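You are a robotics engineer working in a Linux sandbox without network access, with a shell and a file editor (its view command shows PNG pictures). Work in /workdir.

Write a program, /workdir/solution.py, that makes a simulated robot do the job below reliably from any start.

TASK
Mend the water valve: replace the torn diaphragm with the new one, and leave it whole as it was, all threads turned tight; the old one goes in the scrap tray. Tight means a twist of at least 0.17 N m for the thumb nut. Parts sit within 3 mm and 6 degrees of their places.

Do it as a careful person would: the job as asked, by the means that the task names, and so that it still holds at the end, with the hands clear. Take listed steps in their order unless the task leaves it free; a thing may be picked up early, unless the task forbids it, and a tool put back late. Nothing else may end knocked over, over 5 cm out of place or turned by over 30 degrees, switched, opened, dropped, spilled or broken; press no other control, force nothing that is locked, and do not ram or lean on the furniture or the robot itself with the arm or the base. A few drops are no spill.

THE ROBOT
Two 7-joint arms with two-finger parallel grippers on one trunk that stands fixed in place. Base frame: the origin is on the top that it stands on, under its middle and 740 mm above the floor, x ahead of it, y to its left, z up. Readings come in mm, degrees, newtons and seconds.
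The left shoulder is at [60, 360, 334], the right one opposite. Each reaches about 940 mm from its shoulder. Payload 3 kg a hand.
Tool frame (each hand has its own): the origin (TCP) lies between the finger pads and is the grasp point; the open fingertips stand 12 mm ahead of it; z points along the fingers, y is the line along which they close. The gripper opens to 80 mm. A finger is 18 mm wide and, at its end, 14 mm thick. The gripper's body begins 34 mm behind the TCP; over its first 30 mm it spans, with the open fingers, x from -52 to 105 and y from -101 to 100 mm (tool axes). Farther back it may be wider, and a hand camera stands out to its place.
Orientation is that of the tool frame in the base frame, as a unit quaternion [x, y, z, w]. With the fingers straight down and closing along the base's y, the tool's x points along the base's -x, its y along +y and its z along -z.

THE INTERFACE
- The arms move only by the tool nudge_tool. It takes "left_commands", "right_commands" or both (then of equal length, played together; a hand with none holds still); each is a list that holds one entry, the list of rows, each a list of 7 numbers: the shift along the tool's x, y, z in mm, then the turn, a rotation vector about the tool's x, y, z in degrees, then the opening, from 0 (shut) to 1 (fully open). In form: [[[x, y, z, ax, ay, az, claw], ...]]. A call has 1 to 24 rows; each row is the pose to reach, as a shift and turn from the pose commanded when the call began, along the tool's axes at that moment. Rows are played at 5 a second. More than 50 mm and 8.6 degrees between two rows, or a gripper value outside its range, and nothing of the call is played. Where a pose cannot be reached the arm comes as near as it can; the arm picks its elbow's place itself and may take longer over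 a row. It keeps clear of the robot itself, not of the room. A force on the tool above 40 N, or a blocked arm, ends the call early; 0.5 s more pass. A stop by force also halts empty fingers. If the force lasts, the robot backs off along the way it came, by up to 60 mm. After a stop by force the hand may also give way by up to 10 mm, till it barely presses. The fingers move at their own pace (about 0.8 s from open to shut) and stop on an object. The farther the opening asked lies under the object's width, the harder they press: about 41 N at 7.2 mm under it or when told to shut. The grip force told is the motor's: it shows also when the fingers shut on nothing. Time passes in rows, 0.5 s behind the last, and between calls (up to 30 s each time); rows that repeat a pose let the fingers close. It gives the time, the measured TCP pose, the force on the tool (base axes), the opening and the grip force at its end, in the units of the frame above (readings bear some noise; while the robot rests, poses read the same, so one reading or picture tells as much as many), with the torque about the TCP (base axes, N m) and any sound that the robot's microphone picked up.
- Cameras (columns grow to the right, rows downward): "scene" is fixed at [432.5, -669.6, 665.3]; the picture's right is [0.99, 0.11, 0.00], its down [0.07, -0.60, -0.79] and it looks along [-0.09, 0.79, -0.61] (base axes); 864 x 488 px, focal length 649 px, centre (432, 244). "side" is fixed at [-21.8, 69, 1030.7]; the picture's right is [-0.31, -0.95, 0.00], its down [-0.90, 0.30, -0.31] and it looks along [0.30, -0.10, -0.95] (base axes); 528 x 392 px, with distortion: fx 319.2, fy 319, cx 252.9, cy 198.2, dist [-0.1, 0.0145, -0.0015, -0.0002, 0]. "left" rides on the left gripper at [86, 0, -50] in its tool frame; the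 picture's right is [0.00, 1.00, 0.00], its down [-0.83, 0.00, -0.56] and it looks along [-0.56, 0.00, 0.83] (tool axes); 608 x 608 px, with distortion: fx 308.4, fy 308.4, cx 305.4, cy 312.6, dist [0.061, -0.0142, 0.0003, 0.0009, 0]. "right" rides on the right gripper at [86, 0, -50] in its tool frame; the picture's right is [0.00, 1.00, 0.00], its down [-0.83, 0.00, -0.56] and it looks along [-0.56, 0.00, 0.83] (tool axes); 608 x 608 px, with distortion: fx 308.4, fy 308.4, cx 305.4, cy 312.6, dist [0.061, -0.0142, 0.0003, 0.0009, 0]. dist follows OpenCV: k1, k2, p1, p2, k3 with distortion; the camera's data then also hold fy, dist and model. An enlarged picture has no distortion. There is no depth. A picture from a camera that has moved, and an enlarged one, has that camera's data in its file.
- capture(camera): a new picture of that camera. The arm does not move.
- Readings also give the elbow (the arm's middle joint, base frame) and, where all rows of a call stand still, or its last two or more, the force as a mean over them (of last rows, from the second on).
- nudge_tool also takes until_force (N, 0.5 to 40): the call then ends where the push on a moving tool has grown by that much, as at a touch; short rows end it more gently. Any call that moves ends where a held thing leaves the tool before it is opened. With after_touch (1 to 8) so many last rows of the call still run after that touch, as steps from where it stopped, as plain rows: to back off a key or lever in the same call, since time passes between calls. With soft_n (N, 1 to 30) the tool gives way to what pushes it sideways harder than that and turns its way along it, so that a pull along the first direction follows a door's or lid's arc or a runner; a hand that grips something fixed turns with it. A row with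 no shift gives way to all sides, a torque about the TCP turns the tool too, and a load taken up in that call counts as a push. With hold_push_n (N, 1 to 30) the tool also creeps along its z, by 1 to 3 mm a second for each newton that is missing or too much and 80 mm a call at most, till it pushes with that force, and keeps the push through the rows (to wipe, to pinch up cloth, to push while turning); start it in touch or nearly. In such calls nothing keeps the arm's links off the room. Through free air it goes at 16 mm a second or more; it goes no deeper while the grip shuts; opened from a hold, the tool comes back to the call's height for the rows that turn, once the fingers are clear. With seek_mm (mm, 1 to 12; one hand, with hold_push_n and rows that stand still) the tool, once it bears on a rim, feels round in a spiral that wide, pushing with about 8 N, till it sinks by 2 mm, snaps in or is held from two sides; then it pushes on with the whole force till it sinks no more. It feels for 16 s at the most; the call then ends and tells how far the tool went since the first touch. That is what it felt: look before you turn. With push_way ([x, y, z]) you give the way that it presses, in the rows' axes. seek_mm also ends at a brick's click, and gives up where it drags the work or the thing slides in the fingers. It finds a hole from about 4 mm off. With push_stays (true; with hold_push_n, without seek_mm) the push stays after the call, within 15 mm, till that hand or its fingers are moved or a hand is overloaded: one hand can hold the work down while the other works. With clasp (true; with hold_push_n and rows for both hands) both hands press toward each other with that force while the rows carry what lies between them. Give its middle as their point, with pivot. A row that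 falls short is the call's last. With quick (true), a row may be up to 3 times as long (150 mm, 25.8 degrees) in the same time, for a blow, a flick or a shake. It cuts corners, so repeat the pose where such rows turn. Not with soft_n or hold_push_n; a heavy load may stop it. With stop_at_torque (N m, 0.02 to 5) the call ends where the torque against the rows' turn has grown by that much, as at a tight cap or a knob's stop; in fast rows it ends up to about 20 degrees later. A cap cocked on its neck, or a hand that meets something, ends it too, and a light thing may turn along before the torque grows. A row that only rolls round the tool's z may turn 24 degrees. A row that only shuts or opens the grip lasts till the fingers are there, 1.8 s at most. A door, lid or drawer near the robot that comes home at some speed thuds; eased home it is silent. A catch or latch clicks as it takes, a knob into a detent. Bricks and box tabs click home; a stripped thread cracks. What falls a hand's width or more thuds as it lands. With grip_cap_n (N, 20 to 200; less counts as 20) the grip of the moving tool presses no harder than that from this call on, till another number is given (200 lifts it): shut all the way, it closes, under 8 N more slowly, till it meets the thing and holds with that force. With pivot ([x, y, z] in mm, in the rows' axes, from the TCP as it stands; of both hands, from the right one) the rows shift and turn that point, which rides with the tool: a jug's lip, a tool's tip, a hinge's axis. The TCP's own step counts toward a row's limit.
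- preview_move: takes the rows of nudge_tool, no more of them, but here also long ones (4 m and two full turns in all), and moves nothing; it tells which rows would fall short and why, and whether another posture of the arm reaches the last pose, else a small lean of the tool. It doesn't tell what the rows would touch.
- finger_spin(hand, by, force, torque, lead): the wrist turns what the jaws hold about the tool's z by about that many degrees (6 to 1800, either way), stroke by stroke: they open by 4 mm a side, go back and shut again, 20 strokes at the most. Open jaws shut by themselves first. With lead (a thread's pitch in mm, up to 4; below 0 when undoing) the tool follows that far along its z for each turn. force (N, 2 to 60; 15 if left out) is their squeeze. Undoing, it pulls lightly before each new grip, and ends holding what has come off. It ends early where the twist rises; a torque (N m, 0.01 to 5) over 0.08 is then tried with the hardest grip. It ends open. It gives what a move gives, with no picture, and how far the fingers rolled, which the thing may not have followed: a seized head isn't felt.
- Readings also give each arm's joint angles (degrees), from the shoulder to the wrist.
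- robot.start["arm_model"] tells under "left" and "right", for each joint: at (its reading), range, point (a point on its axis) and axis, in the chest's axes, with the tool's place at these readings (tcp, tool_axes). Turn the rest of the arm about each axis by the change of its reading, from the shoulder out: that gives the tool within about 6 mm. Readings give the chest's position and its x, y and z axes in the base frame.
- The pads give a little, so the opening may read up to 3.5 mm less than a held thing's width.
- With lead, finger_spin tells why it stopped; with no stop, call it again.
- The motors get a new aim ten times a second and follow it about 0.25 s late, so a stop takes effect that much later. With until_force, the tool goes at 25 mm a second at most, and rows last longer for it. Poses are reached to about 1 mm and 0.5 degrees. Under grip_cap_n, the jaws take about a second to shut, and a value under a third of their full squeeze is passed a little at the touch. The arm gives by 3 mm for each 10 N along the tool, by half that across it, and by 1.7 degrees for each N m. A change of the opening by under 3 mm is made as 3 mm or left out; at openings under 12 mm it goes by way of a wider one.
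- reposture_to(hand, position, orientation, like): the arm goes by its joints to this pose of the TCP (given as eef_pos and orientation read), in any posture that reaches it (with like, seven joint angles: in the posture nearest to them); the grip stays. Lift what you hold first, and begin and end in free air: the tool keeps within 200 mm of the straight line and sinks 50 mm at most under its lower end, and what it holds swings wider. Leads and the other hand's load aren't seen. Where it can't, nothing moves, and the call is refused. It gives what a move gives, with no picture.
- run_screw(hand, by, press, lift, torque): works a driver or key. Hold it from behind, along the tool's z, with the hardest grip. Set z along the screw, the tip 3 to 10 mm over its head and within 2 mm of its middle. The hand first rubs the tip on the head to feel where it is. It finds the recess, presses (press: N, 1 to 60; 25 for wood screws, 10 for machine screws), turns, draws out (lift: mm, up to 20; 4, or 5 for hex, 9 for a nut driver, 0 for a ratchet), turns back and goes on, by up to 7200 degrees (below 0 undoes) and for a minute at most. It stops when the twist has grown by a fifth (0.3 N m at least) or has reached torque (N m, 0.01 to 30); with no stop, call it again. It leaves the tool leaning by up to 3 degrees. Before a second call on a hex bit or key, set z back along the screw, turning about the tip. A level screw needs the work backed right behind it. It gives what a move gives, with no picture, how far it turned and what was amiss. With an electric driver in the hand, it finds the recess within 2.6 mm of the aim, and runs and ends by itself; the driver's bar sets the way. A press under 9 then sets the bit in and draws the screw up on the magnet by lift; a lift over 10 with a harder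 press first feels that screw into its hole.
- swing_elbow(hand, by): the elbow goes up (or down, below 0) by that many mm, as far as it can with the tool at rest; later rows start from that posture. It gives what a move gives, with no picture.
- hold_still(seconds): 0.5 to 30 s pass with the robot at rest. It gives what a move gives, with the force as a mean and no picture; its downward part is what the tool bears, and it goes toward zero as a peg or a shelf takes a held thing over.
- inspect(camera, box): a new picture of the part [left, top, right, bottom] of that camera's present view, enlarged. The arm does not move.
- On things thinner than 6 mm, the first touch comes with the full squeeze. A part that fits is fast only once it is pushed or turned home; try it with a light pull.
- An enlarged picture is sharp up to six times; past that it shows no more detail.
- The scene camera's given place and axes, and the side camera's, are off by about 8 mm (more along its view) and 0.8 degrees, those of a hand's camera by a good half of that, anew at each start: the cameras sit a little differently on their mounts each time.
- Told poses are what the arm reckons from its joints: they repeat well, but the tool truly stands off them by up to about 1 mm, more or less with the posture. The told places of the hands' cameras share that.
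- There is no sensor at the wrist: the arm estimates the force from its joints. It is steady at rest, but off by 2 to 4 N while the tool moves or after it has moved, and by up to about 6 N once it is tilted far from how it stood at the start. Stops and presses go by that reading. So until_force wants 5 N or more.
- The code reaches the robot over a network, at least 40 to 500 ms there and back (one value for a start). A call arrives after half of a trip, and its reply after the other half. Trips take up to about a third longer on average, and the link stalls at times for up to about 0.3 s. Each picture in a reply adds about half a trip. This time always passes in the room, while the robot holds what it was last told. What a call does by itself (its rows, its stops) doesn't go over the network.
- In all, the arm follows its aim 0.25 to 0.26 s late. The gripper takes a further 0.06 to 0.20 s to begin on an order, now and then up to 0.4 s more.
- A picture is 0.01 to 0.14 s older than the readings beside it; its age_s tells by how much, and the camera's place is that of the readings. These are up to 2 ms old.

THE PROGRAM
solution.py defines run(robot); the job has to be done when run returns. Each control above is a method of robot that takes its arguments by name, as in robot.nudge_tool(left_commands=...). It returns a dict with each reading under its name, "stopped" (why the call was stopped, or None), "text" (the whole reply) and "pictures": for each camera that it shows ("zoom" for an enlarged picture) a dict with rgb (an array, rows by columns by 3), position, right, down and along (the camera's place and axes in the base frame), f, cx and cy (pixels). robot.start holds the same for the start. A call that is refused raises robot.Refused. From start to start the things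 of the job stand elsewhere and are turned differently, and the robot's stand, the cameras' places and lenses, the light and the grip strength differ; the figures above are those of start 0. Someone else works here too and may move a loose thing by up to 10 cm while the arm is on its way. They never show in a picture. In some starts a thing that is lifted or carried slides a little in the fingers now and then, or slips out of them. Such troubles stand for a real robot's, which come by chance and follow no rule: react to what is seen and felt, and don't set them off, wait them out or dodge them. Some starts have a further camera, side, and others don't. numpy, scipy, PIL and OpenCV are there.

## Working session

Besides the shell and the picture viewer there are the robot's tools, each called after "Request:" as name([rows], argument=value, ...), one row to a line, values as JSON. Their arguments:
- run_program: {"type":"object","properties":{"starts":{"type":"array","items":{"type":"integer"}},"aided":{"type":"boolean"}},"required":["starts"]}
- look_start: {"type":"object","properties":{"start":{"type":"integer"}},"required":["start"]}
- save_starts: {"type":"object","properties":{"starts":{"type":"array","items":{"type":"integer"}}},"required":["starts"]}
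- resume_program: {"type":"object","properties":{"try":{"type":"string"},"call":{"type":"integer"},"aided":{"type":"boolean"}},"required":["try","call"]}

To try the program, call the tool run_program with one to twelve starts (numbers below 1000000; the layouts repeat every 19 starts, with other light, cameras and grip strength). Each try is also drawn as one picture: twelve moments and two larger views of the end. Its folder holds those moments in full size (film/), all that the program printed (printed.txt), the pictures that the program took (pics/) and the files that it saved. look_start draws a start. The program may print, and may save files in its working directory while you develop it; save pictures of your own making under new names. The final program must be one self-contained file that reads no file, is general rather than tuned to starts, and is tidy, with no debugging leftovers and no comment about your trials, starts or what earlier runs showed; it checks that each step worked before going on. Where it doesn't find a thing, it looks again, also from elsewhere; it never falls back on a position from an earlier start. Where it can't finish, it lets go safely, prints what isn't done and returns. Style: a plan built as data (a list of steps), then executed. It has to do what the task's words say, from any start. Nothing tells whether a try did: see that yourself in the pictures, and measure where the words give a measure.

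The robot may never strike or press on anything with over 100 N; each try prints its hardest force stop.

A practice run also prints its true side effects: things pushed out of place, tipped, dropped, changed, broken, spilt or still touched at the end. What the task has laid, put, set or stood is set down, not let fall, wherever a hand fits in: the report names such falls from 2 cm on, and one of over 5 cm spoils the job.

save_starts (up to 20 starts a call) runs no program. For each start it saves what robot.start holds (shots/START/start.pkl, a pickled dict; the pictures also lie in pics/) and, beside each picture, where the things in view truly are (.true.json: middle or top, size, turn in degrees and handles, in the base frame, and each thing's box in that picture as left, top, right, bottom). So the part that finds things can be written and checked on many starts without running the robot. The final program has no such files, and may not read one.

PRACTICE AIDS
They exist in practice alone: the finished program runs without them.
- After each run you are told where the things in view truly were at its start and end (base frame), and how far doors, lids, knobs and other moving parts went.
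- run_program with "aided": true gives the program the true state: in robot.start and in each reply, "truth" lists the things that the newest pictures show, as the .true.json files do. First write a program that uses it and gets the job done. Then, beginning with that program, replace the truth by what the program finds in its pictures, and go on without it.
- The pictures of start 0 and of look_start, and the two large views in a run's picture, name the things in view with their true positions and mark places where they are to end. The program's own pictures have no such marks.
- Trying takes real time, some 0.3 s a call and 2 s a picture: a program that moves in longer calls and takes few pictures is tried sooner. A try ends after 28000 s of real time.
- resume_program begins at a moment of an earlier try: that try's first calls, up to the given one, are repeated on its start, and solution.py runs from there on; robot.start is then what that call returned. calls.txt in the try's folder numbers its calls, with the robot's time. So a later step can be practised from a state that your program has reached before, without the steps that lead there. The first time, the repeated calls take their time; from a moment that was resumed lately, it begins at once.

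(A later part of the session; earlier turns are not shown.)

Request:
run_program(starts=[2,4,5,6,10,17], aided=true)

```text
start 2: the program ran to its end; ended at 308 s after 143 calls; force stops 0; side effects: none; picture: runs/010_start2/film.png
truly, at the start (base frame, mm): new diaphragm middle [233.0, 245.0, 8.0], turned -116.0 degrees; valve cover middle [280.0, 49.0, 65.0], turned -90.0 degrees; thumb nut middle [280.0, 101.0, 67.0], turned -90.0 degrees; thumb nut middle [280.0, -3.0, 66.0], turned -90.0 degrees; cal scrap top [239.0, -185.0, 4.0], turned -77.0 degrees; leaflet middle [592.0, -71.0, 133.0], turned -81.0 degrees; water valve body middle [280.0, 50.0, 35.0], turned -90.0 degrees
truly, at the end (base frame, mm): new diaphragm middle [233.0, 245.0, 8.0], turned -116.0 degrees; push plate middle [280.0, 52.0, 70.0], turned -90.0 degrees; valve cover middle [215.0, 64.0, 40.0], turned -101.0 degrees; thumb nut middle [280.0, 180.0, 14.0], turned -94.0 degrees; thumb nut middle [303.0, -83.0, 14.0], turned -92.0 degrees; torn diaphragm middle [280.0, 51.0, 50.0], turned -90.0 degrees; cal scrap top [239.0, -185.0, 4.0], turned -77.0 degrees; water valve body middle [280.0, 51.0, 35.0], turned -90.0 degrees; scrap tray middle [239.0, -185.0, 11.0], turned -77.0 degrees; leaflet middle [592.0, -71.0, 133.0], turned -81.0 degrees
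1, -33, 27, -94]  right joints allow a turn about the tool's z of: [280.0, -130.0]
   #141 t306.0 nudge r n14 [-0.2, 0.4, -34.0, 0.0, 0.0, -0.0, 0.0] {'until_force': 15} -> [279.6, 52.0, 115.0] yaw 179.8 lean 0.9 w 21.6 g 40.6 F [0.4, -1.4, -3.3] Tz 0.05 q [10, 16, 48, 142, -25, 30, -100]  right joints allow a turn about the tool's z of: [230.0, -130.0]
   #143 t308.4 nudge r n17 [-119.0, -33.0, 68.5, 1.0, 0.0, -0.1, 0.0]  -> [217.3, 71.4, 138.9] yaw 180.0 lean 3.0 w 0.0 g 31.7 F [1.6, -1.0, 0.0] Tz 0.1 q [10, 12, 58, 144, -14, 33, -101] stopped in row 7 (right hand): the held thing left the tool; right joints allow a turn about the tool's z of: [230.0, -140.0]
set aside cover: the cover slipped out of the fingers
Stopped: the cover was not found. Not done: set aside cover; set aside push plate; scrap torn diaphragm; fit new diaphragm; fit push plate; fit cover; fit first nut; tighten first nut; fit second nut; tighten second nut; clear hands.
END call 143 t 308.4 wall 622
                                                                                                                                                                                                                                                                                                                                                                                                                                                                                                                                                                                                                                                                                                                                                                                                                                                                                                                                                                                                                                                                                                                                                                                                                                                                                                                                                                                                                                                                    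                                                                                        last step 9

start 4: the program ran to its end; ended at 825 s after 426 calls; force stops 0; side effects: none; picture: runs/010_start4/film.png
truly, at the start (base frame, mm): new diaphragm middle [289.0, 294.0, 8.0], turned -56.0 degrees; push plate middle [280.0, 99.0, 70.0], turned -90.0 degrees; valve cover middle [280.0, 99.0, 65.0], turned -90.0 degrees; thumb nut middle [280.0, 151.0, 67.0], turned -90.0 degrees; thumb nut middle [280.0, 47.0, 66.0], turned -90.0 degrees; cal scrap top [168.0, -157.0, 4.0], turned -89.0 degrees; leaflet middle [507.0, 222.0, 133.0], turned -93.0 degrees; water valve body middle [280.0, 100.0, 35.0], turned -90.0 degrees
truly, at the end (base frame, mm): new diaphragm middle [280.0, 100.0, 50.0], turned -57.0 degrees; push plate middle [280.0, 99.0, 70.0], turned -90.0 degrees; valve cover middle [280.0, 99.0, 65.0], turned -90.0 degrees; thumb nut middle [280.0, 151.0, 67.0], turned 96.0 degrees; thumb nut middle [280.0, 47.0, 66.0], turned -14.0 degrees; torn diaphragm middle [168.0, -156.0, 12.0], turned -89.0 degrees; cal scrap top [168.0, -157.0, 4.0], turned -89.0 degrees; leaflet middle [507.0, 222.0, 133.0], turned -93.0 degrees
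w 89.8 lean 0.1 w 33.5 g 0.1 F [0.5, -0.3, 0.5] Tz 0.06 q [-33, -47, -1, 158, -1, 69, -124] 
   #423 t822.2 nudge l n1 [0.0, 0.0, -0.4, 0.0, 0.0, 0.0, 0.3]  -> [310.3, 530.0, 344.6] yaw -89.8 lean 0.0 w 21.2 g 0.1 F [0.1, 0.0, -0.3] Tz -0.2 q [-32, -47, -2, 158, -1, 69, -123]  left joints allow a turn about the tool's z of: [140.0, -300.0]
   #424 t823.2 repos l n1 [0] {'hand': 'left'} -> [310.3, 530.0, 344.6] yaw -89.8 lean 0.0 w 21.2 g 0.1 F [0.1, 0.0, -0.3] Tz -0.19 q [-32, -47, -2, 158, -1, 69, -123] 
   #425 t824.2 nudge r n1 [-0.0, -0.0, -0.1, -0.0, -0.0, -0.0, 0.4]  -> [309.9, -530.1, 344.8] yaw 89.8 lean 0.1 w 33.5 g 0.0 F [0.6, -0.2, 0.5] Tz 0.05 q [-33, -47, -1, 158, -1, 69, -124]  right joints allow a turn about the tool's z of: [300.0, -140.0]
   #426 t825.2 repos r n1 [0] {'hand': 'right'} -> [309.9, -530.1, 344.8] yaw 89.8 lean 0.1 w 33.5 g 0.1 F [0.7, -0.3, 0.5] Tz 0.05 q [-33, -47, -1, 158, -1, 69, -124] 
The valve is mended.
END call 426 t 825.2 wall 1457
                                                                                                                                                                                                                                                                                                                                                                                                                                                                                                                                                                                                                                                                                                                                                                                                                                                                                                                                                                                                                                                                                                                                                                                                                                                                                                                                                                                                                                                                     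                                                                                       last step 19

start 5: the program ran to its end; ended at 1066 s after 616 calls; force stops 0; side effects: none; picture: runs/010_start5/film.png
truly, at the start (base frame, mm): new diaphragm middle [135.0, 194.0, 8.0], turned -103.0 degrees; push plate middle [230.0, 49.0, 70.0], turned -90.0 degrees; valve cover middle [230.0, 49.0, 65.0], turned -90.0 degrees; thumb nut middle [230.0, 101.0, 67.0], turned -90.0 degrees; thumb nut middle [230.0, -3.0, 66.0], turned -90.0 degrees; cal scrap top [321.0, -196.0, 4.0], turned -117.0 degrees; leaflet middle [406.0, 162.0, 133.0], turned -89.0 degrees; scrap tray middle [321.0, -196.0, 11.0], turned -117.0 degrees; water valve body middle [230.0, 50.0, 35.0], turned -90.0 degrees
truly, at the end (base frame, mm): new diaphragm middle [231.0, 48.0, 50.0], turned 76.0 degrees; push plate middle [231.0, 48.0, 70.0], turned -89.0 degrees; valve cover middle [231.0, 48.0, 65.0], turned -90.0 degrees; thumb nut middle [231.0, 100.0, 67.0], turned 78.0 degrees; thumb nut middle [231.0, -4.0, 66.0], turned -77.0 degrees; torn diaphragm middle [322.0, -195.0, 12.0], turned -87.0 degrees; cal scrap top [322.0, -196.0, 4.0], turned -117.0 degrees
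n 0.2 w 33.7 g 0.0 F [-1.7, 0.4, 1.6] Tz 0.06 q [-33, -47, -1, 158, -1, 69, -124] 
   #613 t1062.4 nudge l n1 [-0.0, 0.0, -0.3, -0.0, -0.0, -0.0, 0.4]  -> [310.3, 530.4, 344.7] yaw -89.7 lean 0.3 w 33.7 g 0.1 F [-1.7, -0.4, -0.5] Tz -0.02 q [-33, -47, -1, 158, -1, 69, -123]  left joints allow a turn about the tool's z of: [140.0, -300.0]
   #614 t1063.5 repos l n1 [0] {'hand': 'left'} -> [310.3, 530.4, 344.7] yaw -89.7 lean 0.3 w 33.7 g 0.1 F [-1.7, -0.3, -0.4] Tz -0.02 q [-33, -47, -1, 158, -1, 69, -123] 
   #615 t1064.7 nudge r n1 [0.0, 0.0, 0.0, -0.0, -0.0, 0.0, 0.4]  -> [310.1, -530.3, 345.5] yaw 90.1 lean 0.2 w 33.7 g 0.1 F [-1.8, 0.3, 1.6] Tz 0.07 q [-33, -47, -1, 158, -1, 69, -123]  right joints allow a turn about the tool's z of: [300.0, -140.0]
   #616 t1065.8 repos r n1 [0] {'hand': 'right'} -> [310.1, -530.3, 345.5] yaw 90.1 lean 0.2 w 33.7 g 0.1 F [-1.8, 0.2, 1.5] Tz 0.06 q [-33, -47, -1, 158, -1, 69, -123] 
The valve is mended.
END call 616 t 1065.8 wall 1883
                                                                                                                                                                                                                                                                                                                                                                                                                                                                                                                                                                                                                                                                                                                                                                                                                                                                                                                                                                                                                                                                                                                                                                                                                                                                                                                                                                                                                                                                     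                                                                                       last step 19

start 6: the program ran to its end; ended at 175 s after 83 calls; force stops 0; side effects: none; picture: runs/010_start6/film.png
truly, at the start (base frame, mm): new diaphragm middle [377.0, 75.0, 8.0], turned 13.0 degrees; valve cover middle [280.0, -101.0, 65.0], turned -90.0 degrees; thumb nut middle [280.0, -49.0, 67.0], turned -90.0 degrees; thumb nut middle [280.0, -153.0, 66.0], turned -90.0 degrees; cal scrap top [347.0, -333.0, 4.0], turned -87.0 degrees; leaflet middle [627.0, -137.0, 133.0], turned -92.0 degrees; scrap tray middle [347.0, -333.0, 11.0], turned -87.0 degrees; water valve body middle [280.0, -100.0, 35.0], turned -90.0 degrees
truly, at the end (base frame, mm): new diaphragm middle [377.0, 75.0, 8.0], turned 13.0 degrees; push plate middle [280.0, -101.0, 70.0], turned -90.0 degrees; valve cover middle [280.0, -101.0, 65.0], turned -90.0 degrees; thumb nut middle [280.0, -49.0, 67.0], turned -90.0 degrees; thumb nut middle [280.0, -153.0, 72.0], turned 55.0 degrees; cal scrap top [347.0, -333.0, 4.0], turned -87.0 degrees; water valve body middle [280.0, -101.0, 35.0], turned -90.0 degrees; scrap tray middle [347.0, -333.0, 11.0], turned -87.0 degrees; leaflet middle [627.0, -137.0, 133.0], turned -92.0 degrees
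 [280.06 -99.42  47.19] [ 0.04 -0.2  -0.21] moved [0.08 0.33 0.33] sup 0.84 view 0.75 merit 0.84 (0.3s)
  see#81 first nut: [ 279.09 -152.14   63.05] [ 1.06  0.04 -0.53] moved [-0.45 -0.9   5.78] sup 0.85 view 0.88 merit 0.85 (0.2s)
== STEP 6 set aside first nut call 81 t 172.8 wall 306
   #83 t175.4 nudge l n14 [45.2, -80.0, 48.9, 1.0, -0.8, 59.7, 0.0]  -> [274.1, -177.4, 106.2] yaw -1.3 lean 1.2 w 0.0 g 34.9 F [2.1, -0.4, 2.4] Tz 0.04 q [61, 25, 7, 120, -5, 36, 70] stopped in row 4 (left hand): the held thing left the tool;  left joints allow a turn about the tool's z of: [310.0, -80.0]
set aside first nut: the first nut slipped out of the fingers
Stopped: the first nut was not found. Not done: set aside first nut; unscrew second nut; set aside second nut; set aside cover; set aside push plate; scrap torn diaphragm; fit new diaphragm; fit push plate; fit cover; fit first nut; tighten first nut; fit second nut; tighten second nut; clear hands.
END call 83 t 175.4 wall 311
                                                                                                                                                                                                                                                                                                                                                                                                                                                                                                                                                                                                                                                                                                                                                                                                                                                                                                                                                                                                                                                                                                                                                                                                                                                                                                                                                                                                                                                                    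                                                                                        last step 6

start 10: the program ran to its end; ended at 594 s after 420 calls; force stops 0; side effects: none; picture: runs/010_start10/film.png
truly, at the start (base frame, mm): new diaphragm middle [70.0, 139.0, 8.0], turned 53.0 degrees; push plate middle [280.0, -1.0, 70.0], turned -90.0 degrees; valve cover middle [280.0, -1.0, 65.0], turned -90.0 degrees; thumb nut middle [280.0, 51.0, 67.0], turned -90.0 degrees; thumb nut middle [280.0, -53.0, 66.0], turned -90.0 degrees; cal scrap top [243.0, -272.0, 4.0], turned -105.0 degrees; leaflet middle [543.0, 30.0, 133.0], turned -107.0 degrees; scrap tray middle [243.0, -272.0, 11.0], turned -105.0 degrees; water valve body middle [280.0, 0.0, 35.0], turned -90.0 degrees
truly, at the end (base frame, mm): new diaphragm middle [280.0, 1.0, 50.0], turned 67.0 degrees; push plate middle [279.0, 1.0, 70.0], turned 103.0 degrees; valve cover middle [153.0, 31.0, 19.0], turned -67.0 degrees; thumb nut middle [279.0, 132.0, 14.0], turned -78.0 degrees; thumb nut middle [280.0, -132.0, 14.0], turned -105.0 degrees; torn diaphragm middle [241.0, -265.0, 12.0], turned -91.0 degrees; cal scrap top [243.0, -273.0, 4.0], turned -105.0 degrees; water valve body middle [280.0, 0.0, 35.0], turned -90.0 degrees; scrap tray middle [243.0, -273.0, 11.0], turned -105.0 degrees; leaflet middle [543.0, 30.0, 133.0], turned -107.0 degrees
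0.0, 0.0]  -> [160.1, 36.8, 35.6] yaw -15.1 lean 0.3 w 20.1 g 43.5 F [-2.1, -0.2, 0.9] Tz -0.02 q [85, 18, -6, 152, 11, 9, 83]  right joints allow a turn about the tool's z of: [70.0, -350.0]
   #418 t590.7 nudge r n5 [-0.0, 0.0, -12.0, -0.0, 0.0, 0.0, 0.0] {'until_force': 15} -> [160.1, 36.5, 47.2] yaw -15.1 lean 0.3 w 20.1 g 44.3 F [0.4, 1.3, -1.3] Tz 0.09 q [86, 16, -8, 153, 10, 11, 84]  right joints allow a turn about the tool's z of: [70.0, -350.0]
   #420 t593.4 nudge r n16 [-124.4, -3.0, -77.7, 1.1, -0.1, -0.1, 0.0]  -> [175.9, 36.8, 138.8] yaw -15.1 lean 0.3 w 0.0 g 34.3 F [-2.7, 1.2, 1.0] Tz 0.02 q [87, -1, -14, 154, 0, 27, 88] stopped in row 7 (right hand): the held thing left the tool; right joints allow a turn about the tool's z of: [30.0, -290.0]
fit cover: the cover slipped out of the fingers
Stopped: the cover was not found. Not done: fit cover; fit first nut; tighten first nut; fit second nut; tighten second nut; clear hands.
END call 420 t 593.4 wall 1010
                                                                                                                                                                                                                                                                                                                                                                                                                                                                                                                                                                                                                                                                                                                                                                                                                                                                                                                                                                                                                                                                                                                                                                                                                                                                                                                                                                                                                                                                     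                                                                                       last step 14

start 17: the program ran to its end; ended at 302 s after 150 calls; force stops 0; side effects: none; picture: runs/010_start17/film.png
truly, at the start (base frame, mm): new diaphragm middle [103.0, -23.0, 8.0], turned 102.0 degrees; push plate middle [280.0, -51.0, 70.0], turned -90.0 degrees; valve cover middle [280.0, -51.0, 65.0], turned -90.0 degrees; thumb nut middle [280.0, 1.0, 67.0], turned -90.0 degrees; thumb nut middle [280.0, -103.0, 66.0], turned -90.0 degrees; cal scrap top [376.0, -255.0, 4.0], turned -74.0 degrees; leaflet middle [466.0, 61.0, 133.0], turned -86.0 degrees; scrap tray middle [376.0, -255.0, 11.0], turned -74.0 degrees; water valve body middle [280.0, -50.0, 35.0], turned -90.0 degrees
truly, at the end (base frame, mm): new diaphragm middle [103.0, -23.0, 8.0], turned 102.0 degrees; push plate middle [280.0, -49.0, 70.0], turned -90.0 degrees; valve cover middle [163.0, -123.0, 19.0], turned -91.0 degrees; thumb nut middle [280.0, 83.0, 14.0], turned -40.0 degrees; thumb nut middle [281.0, -180.0, 14.0], turned -108.0 degrees; torn diaphragm middle [280.0, -49.0, 50.0], turned -90.0 degrees; cal scrap top [376.0, -255.0, 4.0], turned -74.0 degrees; water valve body middle [280.0, -50.0, 35.0], turned -90.0 degrees; scrap tray middle [376.0, -255.0, 11.0], turned -74.0 degrees; leaflet middle [466.0, 61.0, 133.0], turned -86.0 degrees
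144, -1, 20, 63]  left joints allow a turn about the tool's z of: [310.0, -100.0]
   #148 t298.5 nudge l n14 [0.0, -0.5, -34.0, 0.0, 0.0, 0.0, 0.0] {'until_force': 15} -> [279.7, -47.8, 114.9] yaw 1.1 lean 0.8 w 21.3 g 44.8 F [0.3, 0.6, -2.4] Tz -0.06 q [59, 10, 3, 145, 0, 25, 63]  left joints allow a turn about the tool's z of: [310.0, -60.0]
   #150 t301.9 nudge l n16 [121.1, -69.1, 69.0, -0.9, -0.1, -0.0, 0.0]  -> [159.8, -120.7, 112.8] yaw 0.9 lean 0.0 w 0.0 g 35.2 F [-1.3, 1.0, -0.3] Tz -0.03 q [68, 14, 9, 139, -5, 28, 83] stopped in row 13 (left hand): the held thing left the tool; left joints allow a turn about the tool's z of: [330.0, -40.0] heard: thud
set aside cover: the cover slipped out of the fingers
Stopped: the cover was not found. Not done: set aside cover; set aside push plate; scrap torn diaphragm; fit new diaphragm; fit push plate; fit cover; fit first nut; tighten first nut; fit second nut; tighten second nut; clear hands.
END call 150 t 301.9 wall 566
                                                                                                                                                                                                                                                                                                                                                                                                                                                                                                                                                                                                                                                                                                                                                                                                                                                                                                                                                                                                                                                                                                                                                                                                                                                                                                                                                                                                                                                                    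                                                                                        last step 9
```

```bash
cd /workdir; for d in runs/010*; do echo == $d; dev/lg ${d#runs/} '^[a-zA-Z]' 220 ; done
```

```text
== runs/010_start10
fit cover: the cover slipped out of the fingers
Stopped: the cover was not found. Not done: fit cover; fit first nut; tighten first nut; fit second nut; tighten second nut; clear hands.
END call 420 t 593.4 wall 1010
== runs/010_start17
set aside cover: the cover slipped out of the fingers
Stopped: the cover was not found. Not done: set aside cover; set aside push plate; scrap torn diaphragm; fit new diaphragm; fit push plate; fit cover; fit first nut; tighten first nut; fit second nut; tighten second nut;
END call 150 t 301.9 wall 566
== runs/010_start2
set aside cover: the cover slipped out of the fingers
Stopped: the cover was not found. Not done: set aside cover; set aside push plate; scrap torn diaphragm; fit new diaphragm; fit push plate; fit cover; fit first nut; tighten first nut; fit second nut; tighten second nut;
END call 143 t 308.4 wall 622
== runs/010_start4
The valve is mended.
END call 426 t 825.2 wall 1457
== runs/010_start5
The valve is mended.
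END call 616 t 1065.8 wall 1883
== runs/010_start6
set aside first nut: the first nut slipped out of the fingers
Stopped: the first nut was not found. Not done: set aside first nut; unscrew second nut; set aside second nut; set aside cover; set aside push plate; scrap torn diaphragm; fit new diaphragm; fit push plate; fit cover; fi
END call 83 t 175.4 wall 311
```

```bash
cd /workdir && ls && wc -l src/*.py && cat src/00_head.py src/10_geometry.py src/20_models.py
```

```text
dev
pics
runs
shots
solution.py
src
start0
    6 src/00_head.py
  259 src/10_geometry.py
  135 src/20_models.py
  265 src/30_vision.py
  174 src/40_arm.py
  129 src/50_bench.py
  309 src/60_job.py
 1277 total
"""Mend the water valve: swap the torn diaphragm for the new one and close the valve again.

Every thing is modelled by a few cylinders and blocks. The same models serve to find the things (their
edges are fitted to the hand cameras' pictures) and to keep the hands clear of them. The job itself is
the list PLAN at the end of this file.
"""
import itertools
from dataclasses import dataclass, field
from functools import cache, cached_property

import cv2
import numpy as np
from scipy.optimize import least_squares
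from scipy.spatial.transform import Rotation

UP = np.array([0.0, 0.0, 1.0])


class Failure(Exception):
    """A step cannot be finished."""


class Setback(Exception):
    """Something went amiss, and the step has to be taken up again."""


# ---------------------------------------------------------------- poses (4 x 4, mm and degrees)

def pose(position=(0, 0, 0), turn=(0, 0, 0)):
    matrix = np.eye(4)
    matrix[:3, :3] = cv2.Rodrigues(np.radians(np.asarray(turn, float)))[0]
    matrix[:3, 3] = position
    return matrix


def inverse(matrix):
    return np.linalg.inv(matrix)


def apply(matrix, points):
    return np.asarray(points, float) @ matrix[:3, :3].T + matrix[:3, 3]


def turn_of(matrix):
    return Rotation.from_matrix(matrix[:3, :3]).as_rotvec(degrees=True)


def moved(matrix, shift=(0, 0, 0), turn=(0, 0, 0)):
    """The pose shifted, and turned about its own origin, in base axes."""
    result = pose(turn=turn) @ matrix
    result[:3, 3] = matrix[:3, 3] + shift
    return result


def raised(matrix, height):
    return moved(matrix, height * UP)


def hand_down(position, yaw=0.0):
    """The tool pose with the fingers straight down; at no yaw its camera looks ahead."""
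    return pose(position, (0, 0, yaw)) @ pose(turn=(0, 180, 0))


def between(start, goal, pace):
    """Poses from just after the start up to the goal, a row's worth apart."""
    shift, turn = goal[:3, 3] - start[:3, 3], turn_of(goal @ inverse(start))
    count = int(max(length(shift) / pace, length(turn) / 8)) + 1
    return [moved(start, shift * share, turn * share) for share in np.arange(1, count + 1) / count]


def yaw_of(matrix):
    return np.degrees(np.arctan2(matrix[1, 0], matrix[0, 0]))


def tilt_of(matrix):
    return np.degrees(np.arccos(np.clip(matrix[2, 2], -1, 1)))


def unit(vector):
    return vector / (np.linalg.norm(vector, axis=-1, keepdims=True) + 1e-12)


def length(vector):
    return np.linalg.norm(vector, axis=-1)


def grid(*axes):
    return np.stack(np.meshgrid(*axes, indexing="ij"), -1).reshape(-1, len(axes)).astype(float)


def span(half, step):
    count = int(half / step)
    return np.arange(-count, count + 1) * step


def steps(low, high, spacing):
    return np.linspace(low, high, int(np.ceil((high - low) / spacing)) + 1)


# ---------------------------------------------------------------- solids

def slab(origin, way, low, high):
    """Where rays enter and leave the space between two planes."""
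    way = np.where(np.abs(way) < 1e-9, 1e-9, way)
    first, second = (low - origin) / way, (high - origin) / way
    return np.minimum(first, second), np.maximum(first, second)


def circle(x, y, z, radius, spacing):
    angles = np.linspace(0, 2 * np.pi, max(10, int(2 * np.pi * radius / spacing)), endpoint=False)
    cos, sin = np.cos(angles), np.sin(angles)
    return np.c_[x + radius * cos, y + radius * sin, 0 * cos + z, -sin, cos, 0 * cos]


def line(start, end, spacing):
    count = int(length(end - start) / spacing)
    shares = (np.arange(count)[:, None] + 0.5) / max(count, 1)
    return np.c_[start + shares * (end - start), np.tile(unit(end - start), (count, 1))]


@dataclass
class Cylinder:
    radius: float
    low: float
    high: float
    x: float = 0.0
    y: float = 0.0
    bore: float = -np.inf

    def distance(self, points):
        out = np.hypot(points[..., 0] - self.x, points[..., 1] - self.y)
        across = np.maximum(out - self.radius, self.bore - out)
        along = np.maximum(self.low - points[..., 2], points[..., 2] - self.high)
        return np.hypot(np.maximum(across, 0), np.maximum(along, 0)) + np.minimum(np.maximum(across, along), 0)

    def entry(self, eye, ways, shrink):
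        """For rays from the eye, the multiple of each way at which it enters (infinite for a miss)."""
        offset, flat = eye[..., :2] - (self.x, self.y), ways[..., :2] + 1e-6
        a, b = (flat ** 2).sum(-1), (flat * offset).sum(-1)
        root = np.sqrt(np.maximum(b ** 2 - a * ((offset ** 2).sum(-1) - (self.radius - shrink) ** 2), 0))
        near, far = slab(eye[..., 2], ways[..., 2], self.low + shrink, self.high - shrink)
        near, far = np.maximum(near, (-b - root) / a), np.minimum(far, (-b + root) / a)
        return np.where((near < far) & (far > 0), near, np.inf)

    def edges(self, eye, spacing):
        """Rows of point and tangent: both rims, and the flanks as seen from the eye."""
        rows = [circle(self.x, self.y, z, self.radius, spacing) for z in (self.low, self.high)]
        offset = eye[:2] - (self.x, self.y)
        if length(offset) > 1.1 * self.radius:
            for side in (-1, 1):
                angle = np.arctan2(offset[1], offset[0]) + side * np.arccos(self.radius / length(offset))
                foot = np.array([self.x + self.radius * np.cos(angle), self.y + self.radius * np.sin(angle), 0])
                rows.append(line(foot + self.low * UP, foot + self.high * UP, spacing))
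        return np.vstack(rows)

    def skin(self, spacing):
        rings = [(z, self.radius) for z in steps(self.low, self.high, spacing)]
        rings += [(z, radius) for z in (self.low, self.high) for radius in np.arange(1, self.radius - 1, spacing)]
        return np.vstack([circle(self.x, self.y, z, radius, spacing)[:, :3] for z, radius in rings])


class Block:
    def __init__(self, low, high, at=None):
        self.half = (np.array(high, float) - low) / 2
        self.at = (np.eye(4) if at is None else at) @ pose(low + self.half)
        self.into = inverse(self.at)

    def distance(self, points):
        outside = np.abs(apply(self.into, points)) - self.half
        return length(np.maximum(outside, 0)) + np.minimum(outside.max(-1), 0)

    def entry(self, eye, ways, shrink):
        near, far = slab(apply(self.into, eye), ways @ self.at[:3, :3], shrink - self.half, self.half - shrink)
        near, far = near.max(-1), far.min(-1)
        return np.where((near < far) & (far > 0), near, np.inf)

    def edges(self, eye, spacing):
        signs = grid((-1, 1), (-1, 1), (-1, 1))
        return np.vstack([line(*apply(self.at, np.array([a, b]) * self.half), spacing)
                          for a, b in itertools.combinations(signs, 2) if (a != b).sum() == 1])

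    def skin(self, spacing):
        points = grid(*(steps(-half, half, spacing) for half in self.half))
        return apply(self.at, points[np.isclose(np.abs(points), self.half).any(1)])


@dataclass(eq=False)
class Thing:
    """A shape in its own frame, and where that frame is believed to be."""
    name: str
    solids: list                                 # these show edges
    fillers: list = field(default_factory=list)  # these only take up room
    rims: list = field(default_factory=list)     # further circles: x, y, z, radius
    tint: str = None
    yaws: tuple = (0,)                           # the turns to try when looking for it
    pose: np.ndarray = None
    sure: bool = False                           # it has been seen at that pose

    @cached_property
    def skin(self):
        return np.vstack([solid.skin(6) for solid in self.solids + self.fillers])

    @cached_property
    def middle(self):
        return (self.skin.min(0) + self.skin.max(0)) / 2

    @cached_property
    def radius(self):
        return length(self.skin - self.middle).max()

    @property
    def centre(self):
        return apply(self.pose, self.middle)

    @property
    def members(self):
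        return {self: pose()}

    def distance(self, points):
        local = apply(inverse(self.pose), points)
        return np.min([solid.distance(local) for solid in self.solids + self.fillers], axis=0)

    def entry(self, at, eye, ways, shrink=0.0):
        eye, ways = apply(inverse(at), eye), ways @ at[:3, :3]
        return np.min([solid.entry(eye, ways, shrink) for solid in self.solids + self.fillers], axis=0)

    def top(self, points, margin):
        """Height of the thing, grown by the margin, at the points' x and y."""
        sky, heights = 1000.0, np.full(len(points), -np.inf)
        near = length(points[:, :2] - self.centre[:2]) < self.radius + 2 * margin
        if near.any():
            eyes = points[near] * (1, 1, 0) + sky * UP
            heights[near] = sky - self.entry(self.pose, eyes, -UP, -margin)
        return heights

    def outline(self, at, eye, spacing):
        """Points and tangents (base frame) of the edges that the eye would see with the thing at a pose."""
        local_eye = apply(inverse(at), eye)
        rows = np.vstack([solid.edges(local_eye, spacing) for solid in self.solids]
                         + [circle(*rim, spacing) for rim in self.rims])
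        points = apply(at, rows[:, :3])
        shown = self.entry(at, eye, points - eye, 0.12) >= 1
        return points[shown], rows[shown, 3:] @ at[:3, :3].T


class Group:
    """Things that are fitted to a picture as one rigid whole, in the frame of the first."""
    tint = None

    def __init__(self, things):
        first = things[0]
        self.name, self.pose, self.middle, self.radius = first.name, first.pose, first.middle, first.radius
        self.members = {thing: inverse(first.pose) @ thing.pose for thing in things}

    def outline(self, at, eye, spacing):
        outlines = [thing.outline(at @ offset, eye, spacing) for thing, offset in self.members.items()]
        points, tangents = (np.vstack(rows) for rows in zip(*outlines))
        shown = np.all([thing.entry(at @ offset, eye, points - eye, 0.3) >= 1
                        for thing, offset in self.members.items()], axis=0)
        return points[shown], tangents[shown]


def headroom(points, things, margin):
    """How far the points could sink before they came within the margin of a thing."""
    return min(((points[:, 2] - thing.top(points, margin)).min() for thing in things), default=np.inf)


# ---------------------------------------------------------------- the things of the job

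STUD_Y = 52.0        # the studs stand this far to either side of the valve's axis
STUD_TOP = 21.0      # above the rim of the valve body, which is the origin of the valve's frame
RIM_HEIGHT = 46.5    # above the table
PITCH = 1.0
TRAY_FLOOR = 4.0


@dataclass(eq=False)
class Part(Thing):
    """A part of the valve. Its frame is at the middle of its underside, z along its axis."""
    hold: tuple = None        # the hold from above: height of the TCP, width between the pads
    handles: tuple = ()       # where else it can be gripped across its axis: height, width
    seat: tuple = (0, 0, 0)   # its place in the valve's frame
    thread: float = 0.0       # how far above the seat its thread takes
    lead_in: float = 0.0      # how far above the seat it first meets something
    rights_itself: float = 0  # let go at this tilt or less, it settles upright
    keyed: bool = False       # its turn about its axis matters
    seated: bool = True

    @property
    def free_yaws(self):
        return (0,) if self.keyed else range(0, 360, 15)

    def holds(self):
        """Rows of lean, tool pose in the part's frame and width, for fingers that close along the part's y."""
        yield 0, hand_down(self.hold[0] * UP), self.hold[1]
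        for lean, (height, width), back in itertools.product(span(175, 7), self.handles, (0, 4, 8)):
            tool = hand_down(height * UP) @ pose(turn=(0, lean, 0)) @ pose(-back * UP)
            local = apply(tool, np.vstack([finger_points(width + 4), PALM]))
            if lean and min(solid.distance(local).min() for solid in self.solids) > 1:
                yield abs(lean) + back / 2, tool, width


def thumb_nut(name, y):
    return Part(name, [Cylinder(7.3, 0, 16), Cylinder(12.05, 16, 28)], rims=[(0, 0, 28, 3.1)], tint="brass",
                hold=(29.5, 24), handles=((23, 24), (19, 24)), seat=(0, y, 6), thread=6.3,
                lead_in=STUD_TOP - 6, rights_itself=10)


def valve_cover():
    ears = [Cylinder(12, 0, 6, y=y) for y in (-STUD_Y, STUD_Y)]
    return Part("cover", [Cylinder(38, 0, 6), Cylinder(31, 6, 21), Cylinder(11, 21, 37)] + ears,
                [Block((-9.4, -47, -0.3), (9.4, 47, 6.3))],
                [(0, 0, 37, 4.55), (0, -STUD_Y, 6, 3.45), (0, STUD_Y, 6, 3.45)], tint="grey",
                hold=(35, 22), handles=((31, 22), (35, 22), (16, 62)), lead_in=30, rights_itself=40, keyed=True)


def push_plate():
    return Part("push plate", [Cylinder(24, 0, 3), Cylinder(11, 3, 15), Cylinder(4, 15, 46)],
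                rims=[(0, 0, 47, 3)], tint="grey", hold=(18, 22),
                handles=((13, 22), (26, 8), (33, 8), (40, 8), (2, 48)), lead_in=12, rights_itself=40)


def diaphragm(name, tint, seated):
    return Part(name, [Cylinder(32.5, 1, 4), Cylinder(7, 4, 15)], [Cylinder(10, 0, 1)], [(0, 0, 16, 6)],
                tint=tint, hold=(18, 14), handles=((12, 14), (15, 14), (2.5, 65)), seat=(0, 0, -4), lead_in=4,
                rights_itself=60, seated=seated)


def valve_body():
    solids = [Cylinder(38, -14.5, 0, bore=33)]
    fillers = [Cylinder(31, -39, -14.5, bore=26), Block((-45, -85, -46), (45, 85, -39)),
               Block((-9.8, -49, -11.3), (9.8, -35, 0.3)), Block((-9.8, 35, -11.3), (9.8, 49, 0.3)),
               Block((-52, -10, -35), (-28, 10, -14)), Block((28, -10, -35), (52, 10, -14))]
    fillers += [Cylinder(6.5, -39, -33.5, x, y) for x in (-33, 33) for y in (-73, 73)]
    rims = []
    for y in (-STUD_Y, STUD_Y):
        solids += [Cylinder(11, -11, 0, y=y), Cylinder(3, 0, STUD_TOP - 1, y=y)]
        rims.append((0, y, STUD_TOP, 2))
    return Thing("valve body", solids, fillers, rims)


def walls(half_x, half_y, thickness, low, high, corner=0.0):
    """The four walls of a rectangle, which stop short of its corners."""
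    return [Block((-along + corner, across - thickness, low), (along - corner, across, high), pose(turn=(0, 0, yaw)))
            for yaw, along, across in zip((0, 90, 180, 270), (half_x, half_y) * 2, (half_y, half_x) * 2)]


def valve_frame():
    return Thing("valve's frame", walls(59.5, 99.5, 12, 11.7, 12), walls(59.5, 99.5, 12, 0, 12))


def scrap_tray():
    return Thing("scrap tray", walls(65, 55, 0.3, 21.9, 22.2, corner=11),
                 walls(65, 55, 3, 0, 22) + [Block((-65, -55, 0), (65, 55, TRAY_FLOOR))], tint="orange",
                 yaws=range(0, 180, 10))


def leaflet():
    lean = pose((0, -94.5, 2.5), (-29, 0, 0))
    return Thing("leaflet", [Block((-210.5, 0, 0), (210.5, 0.3, 301.5), lean)],
                 [Block((-210, 0, 0), (210, 6, 301), lean), Block((-200, -90, 0), (200, 96.5, 2))],
                 yaws=range(-135, -44, 5))


def mast():
    return Thing("mast", [Cylinder(55, 0, 50), Cylinder(48, 50, 95), Block((-110, -32, 95), (75, 32, 117)),
                          Block((-18, -18, 0), (18, 18, 700), pose((0, 0, 115), (0, -17, 0)))], pose=pose())


def robot_body(shoulders):
    """The mast between the arms, and the arms' feet."""
    solids = mast().solids
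    for x, y, z in shoulders:
        solids += [Cylinder(75, 0, 140, x, y), Cylinder(65, 140, z + 65, x, y),
                   Block((x - 155, y - 95, 0), (x, y + 95, 80))]
    return Thing("robot", solids, pose=pose())


def fingers(width):
    """Blocks of the two fingers in the tool frame."""
    blocks = []
    for yaw in (0, 180):
        pad = pose(turn=(0, 0, yaw)) @ pose((0, width / 2, 0))
        blocks += [Block((-9, 0, -7), (9, 14, 12), pad),
                   Block((-11, -1, -32), (11, 10, 0), pad @ pose((0, 7, -6), (22, 0, 0)))]
    return blocks


@cache
def finger_points(width):
    return np.vstack([block.skin(7) for block in fingers(width)])


HAND_BODY = Block((-20, -102, -50), (20, 102, -34))
PALM = np.vstack([HAND_BODY.skin(8),
                  Block((-28, -102, -108), (28, 102, -60)).skin(20),
                  Block((-54, -15, -86), (-30, 15, -46)).skin(12),
                  Block((-13, -13, -26), (13, 13, 0), pose((86, 0, -50), (0, -34, 0))).skin(13),
                  Block((30, -6, -98), (76, 6, -70)).skin(16),
                  Block((-80, -80, -150), (30, 30, -118)).skin(40)])
```

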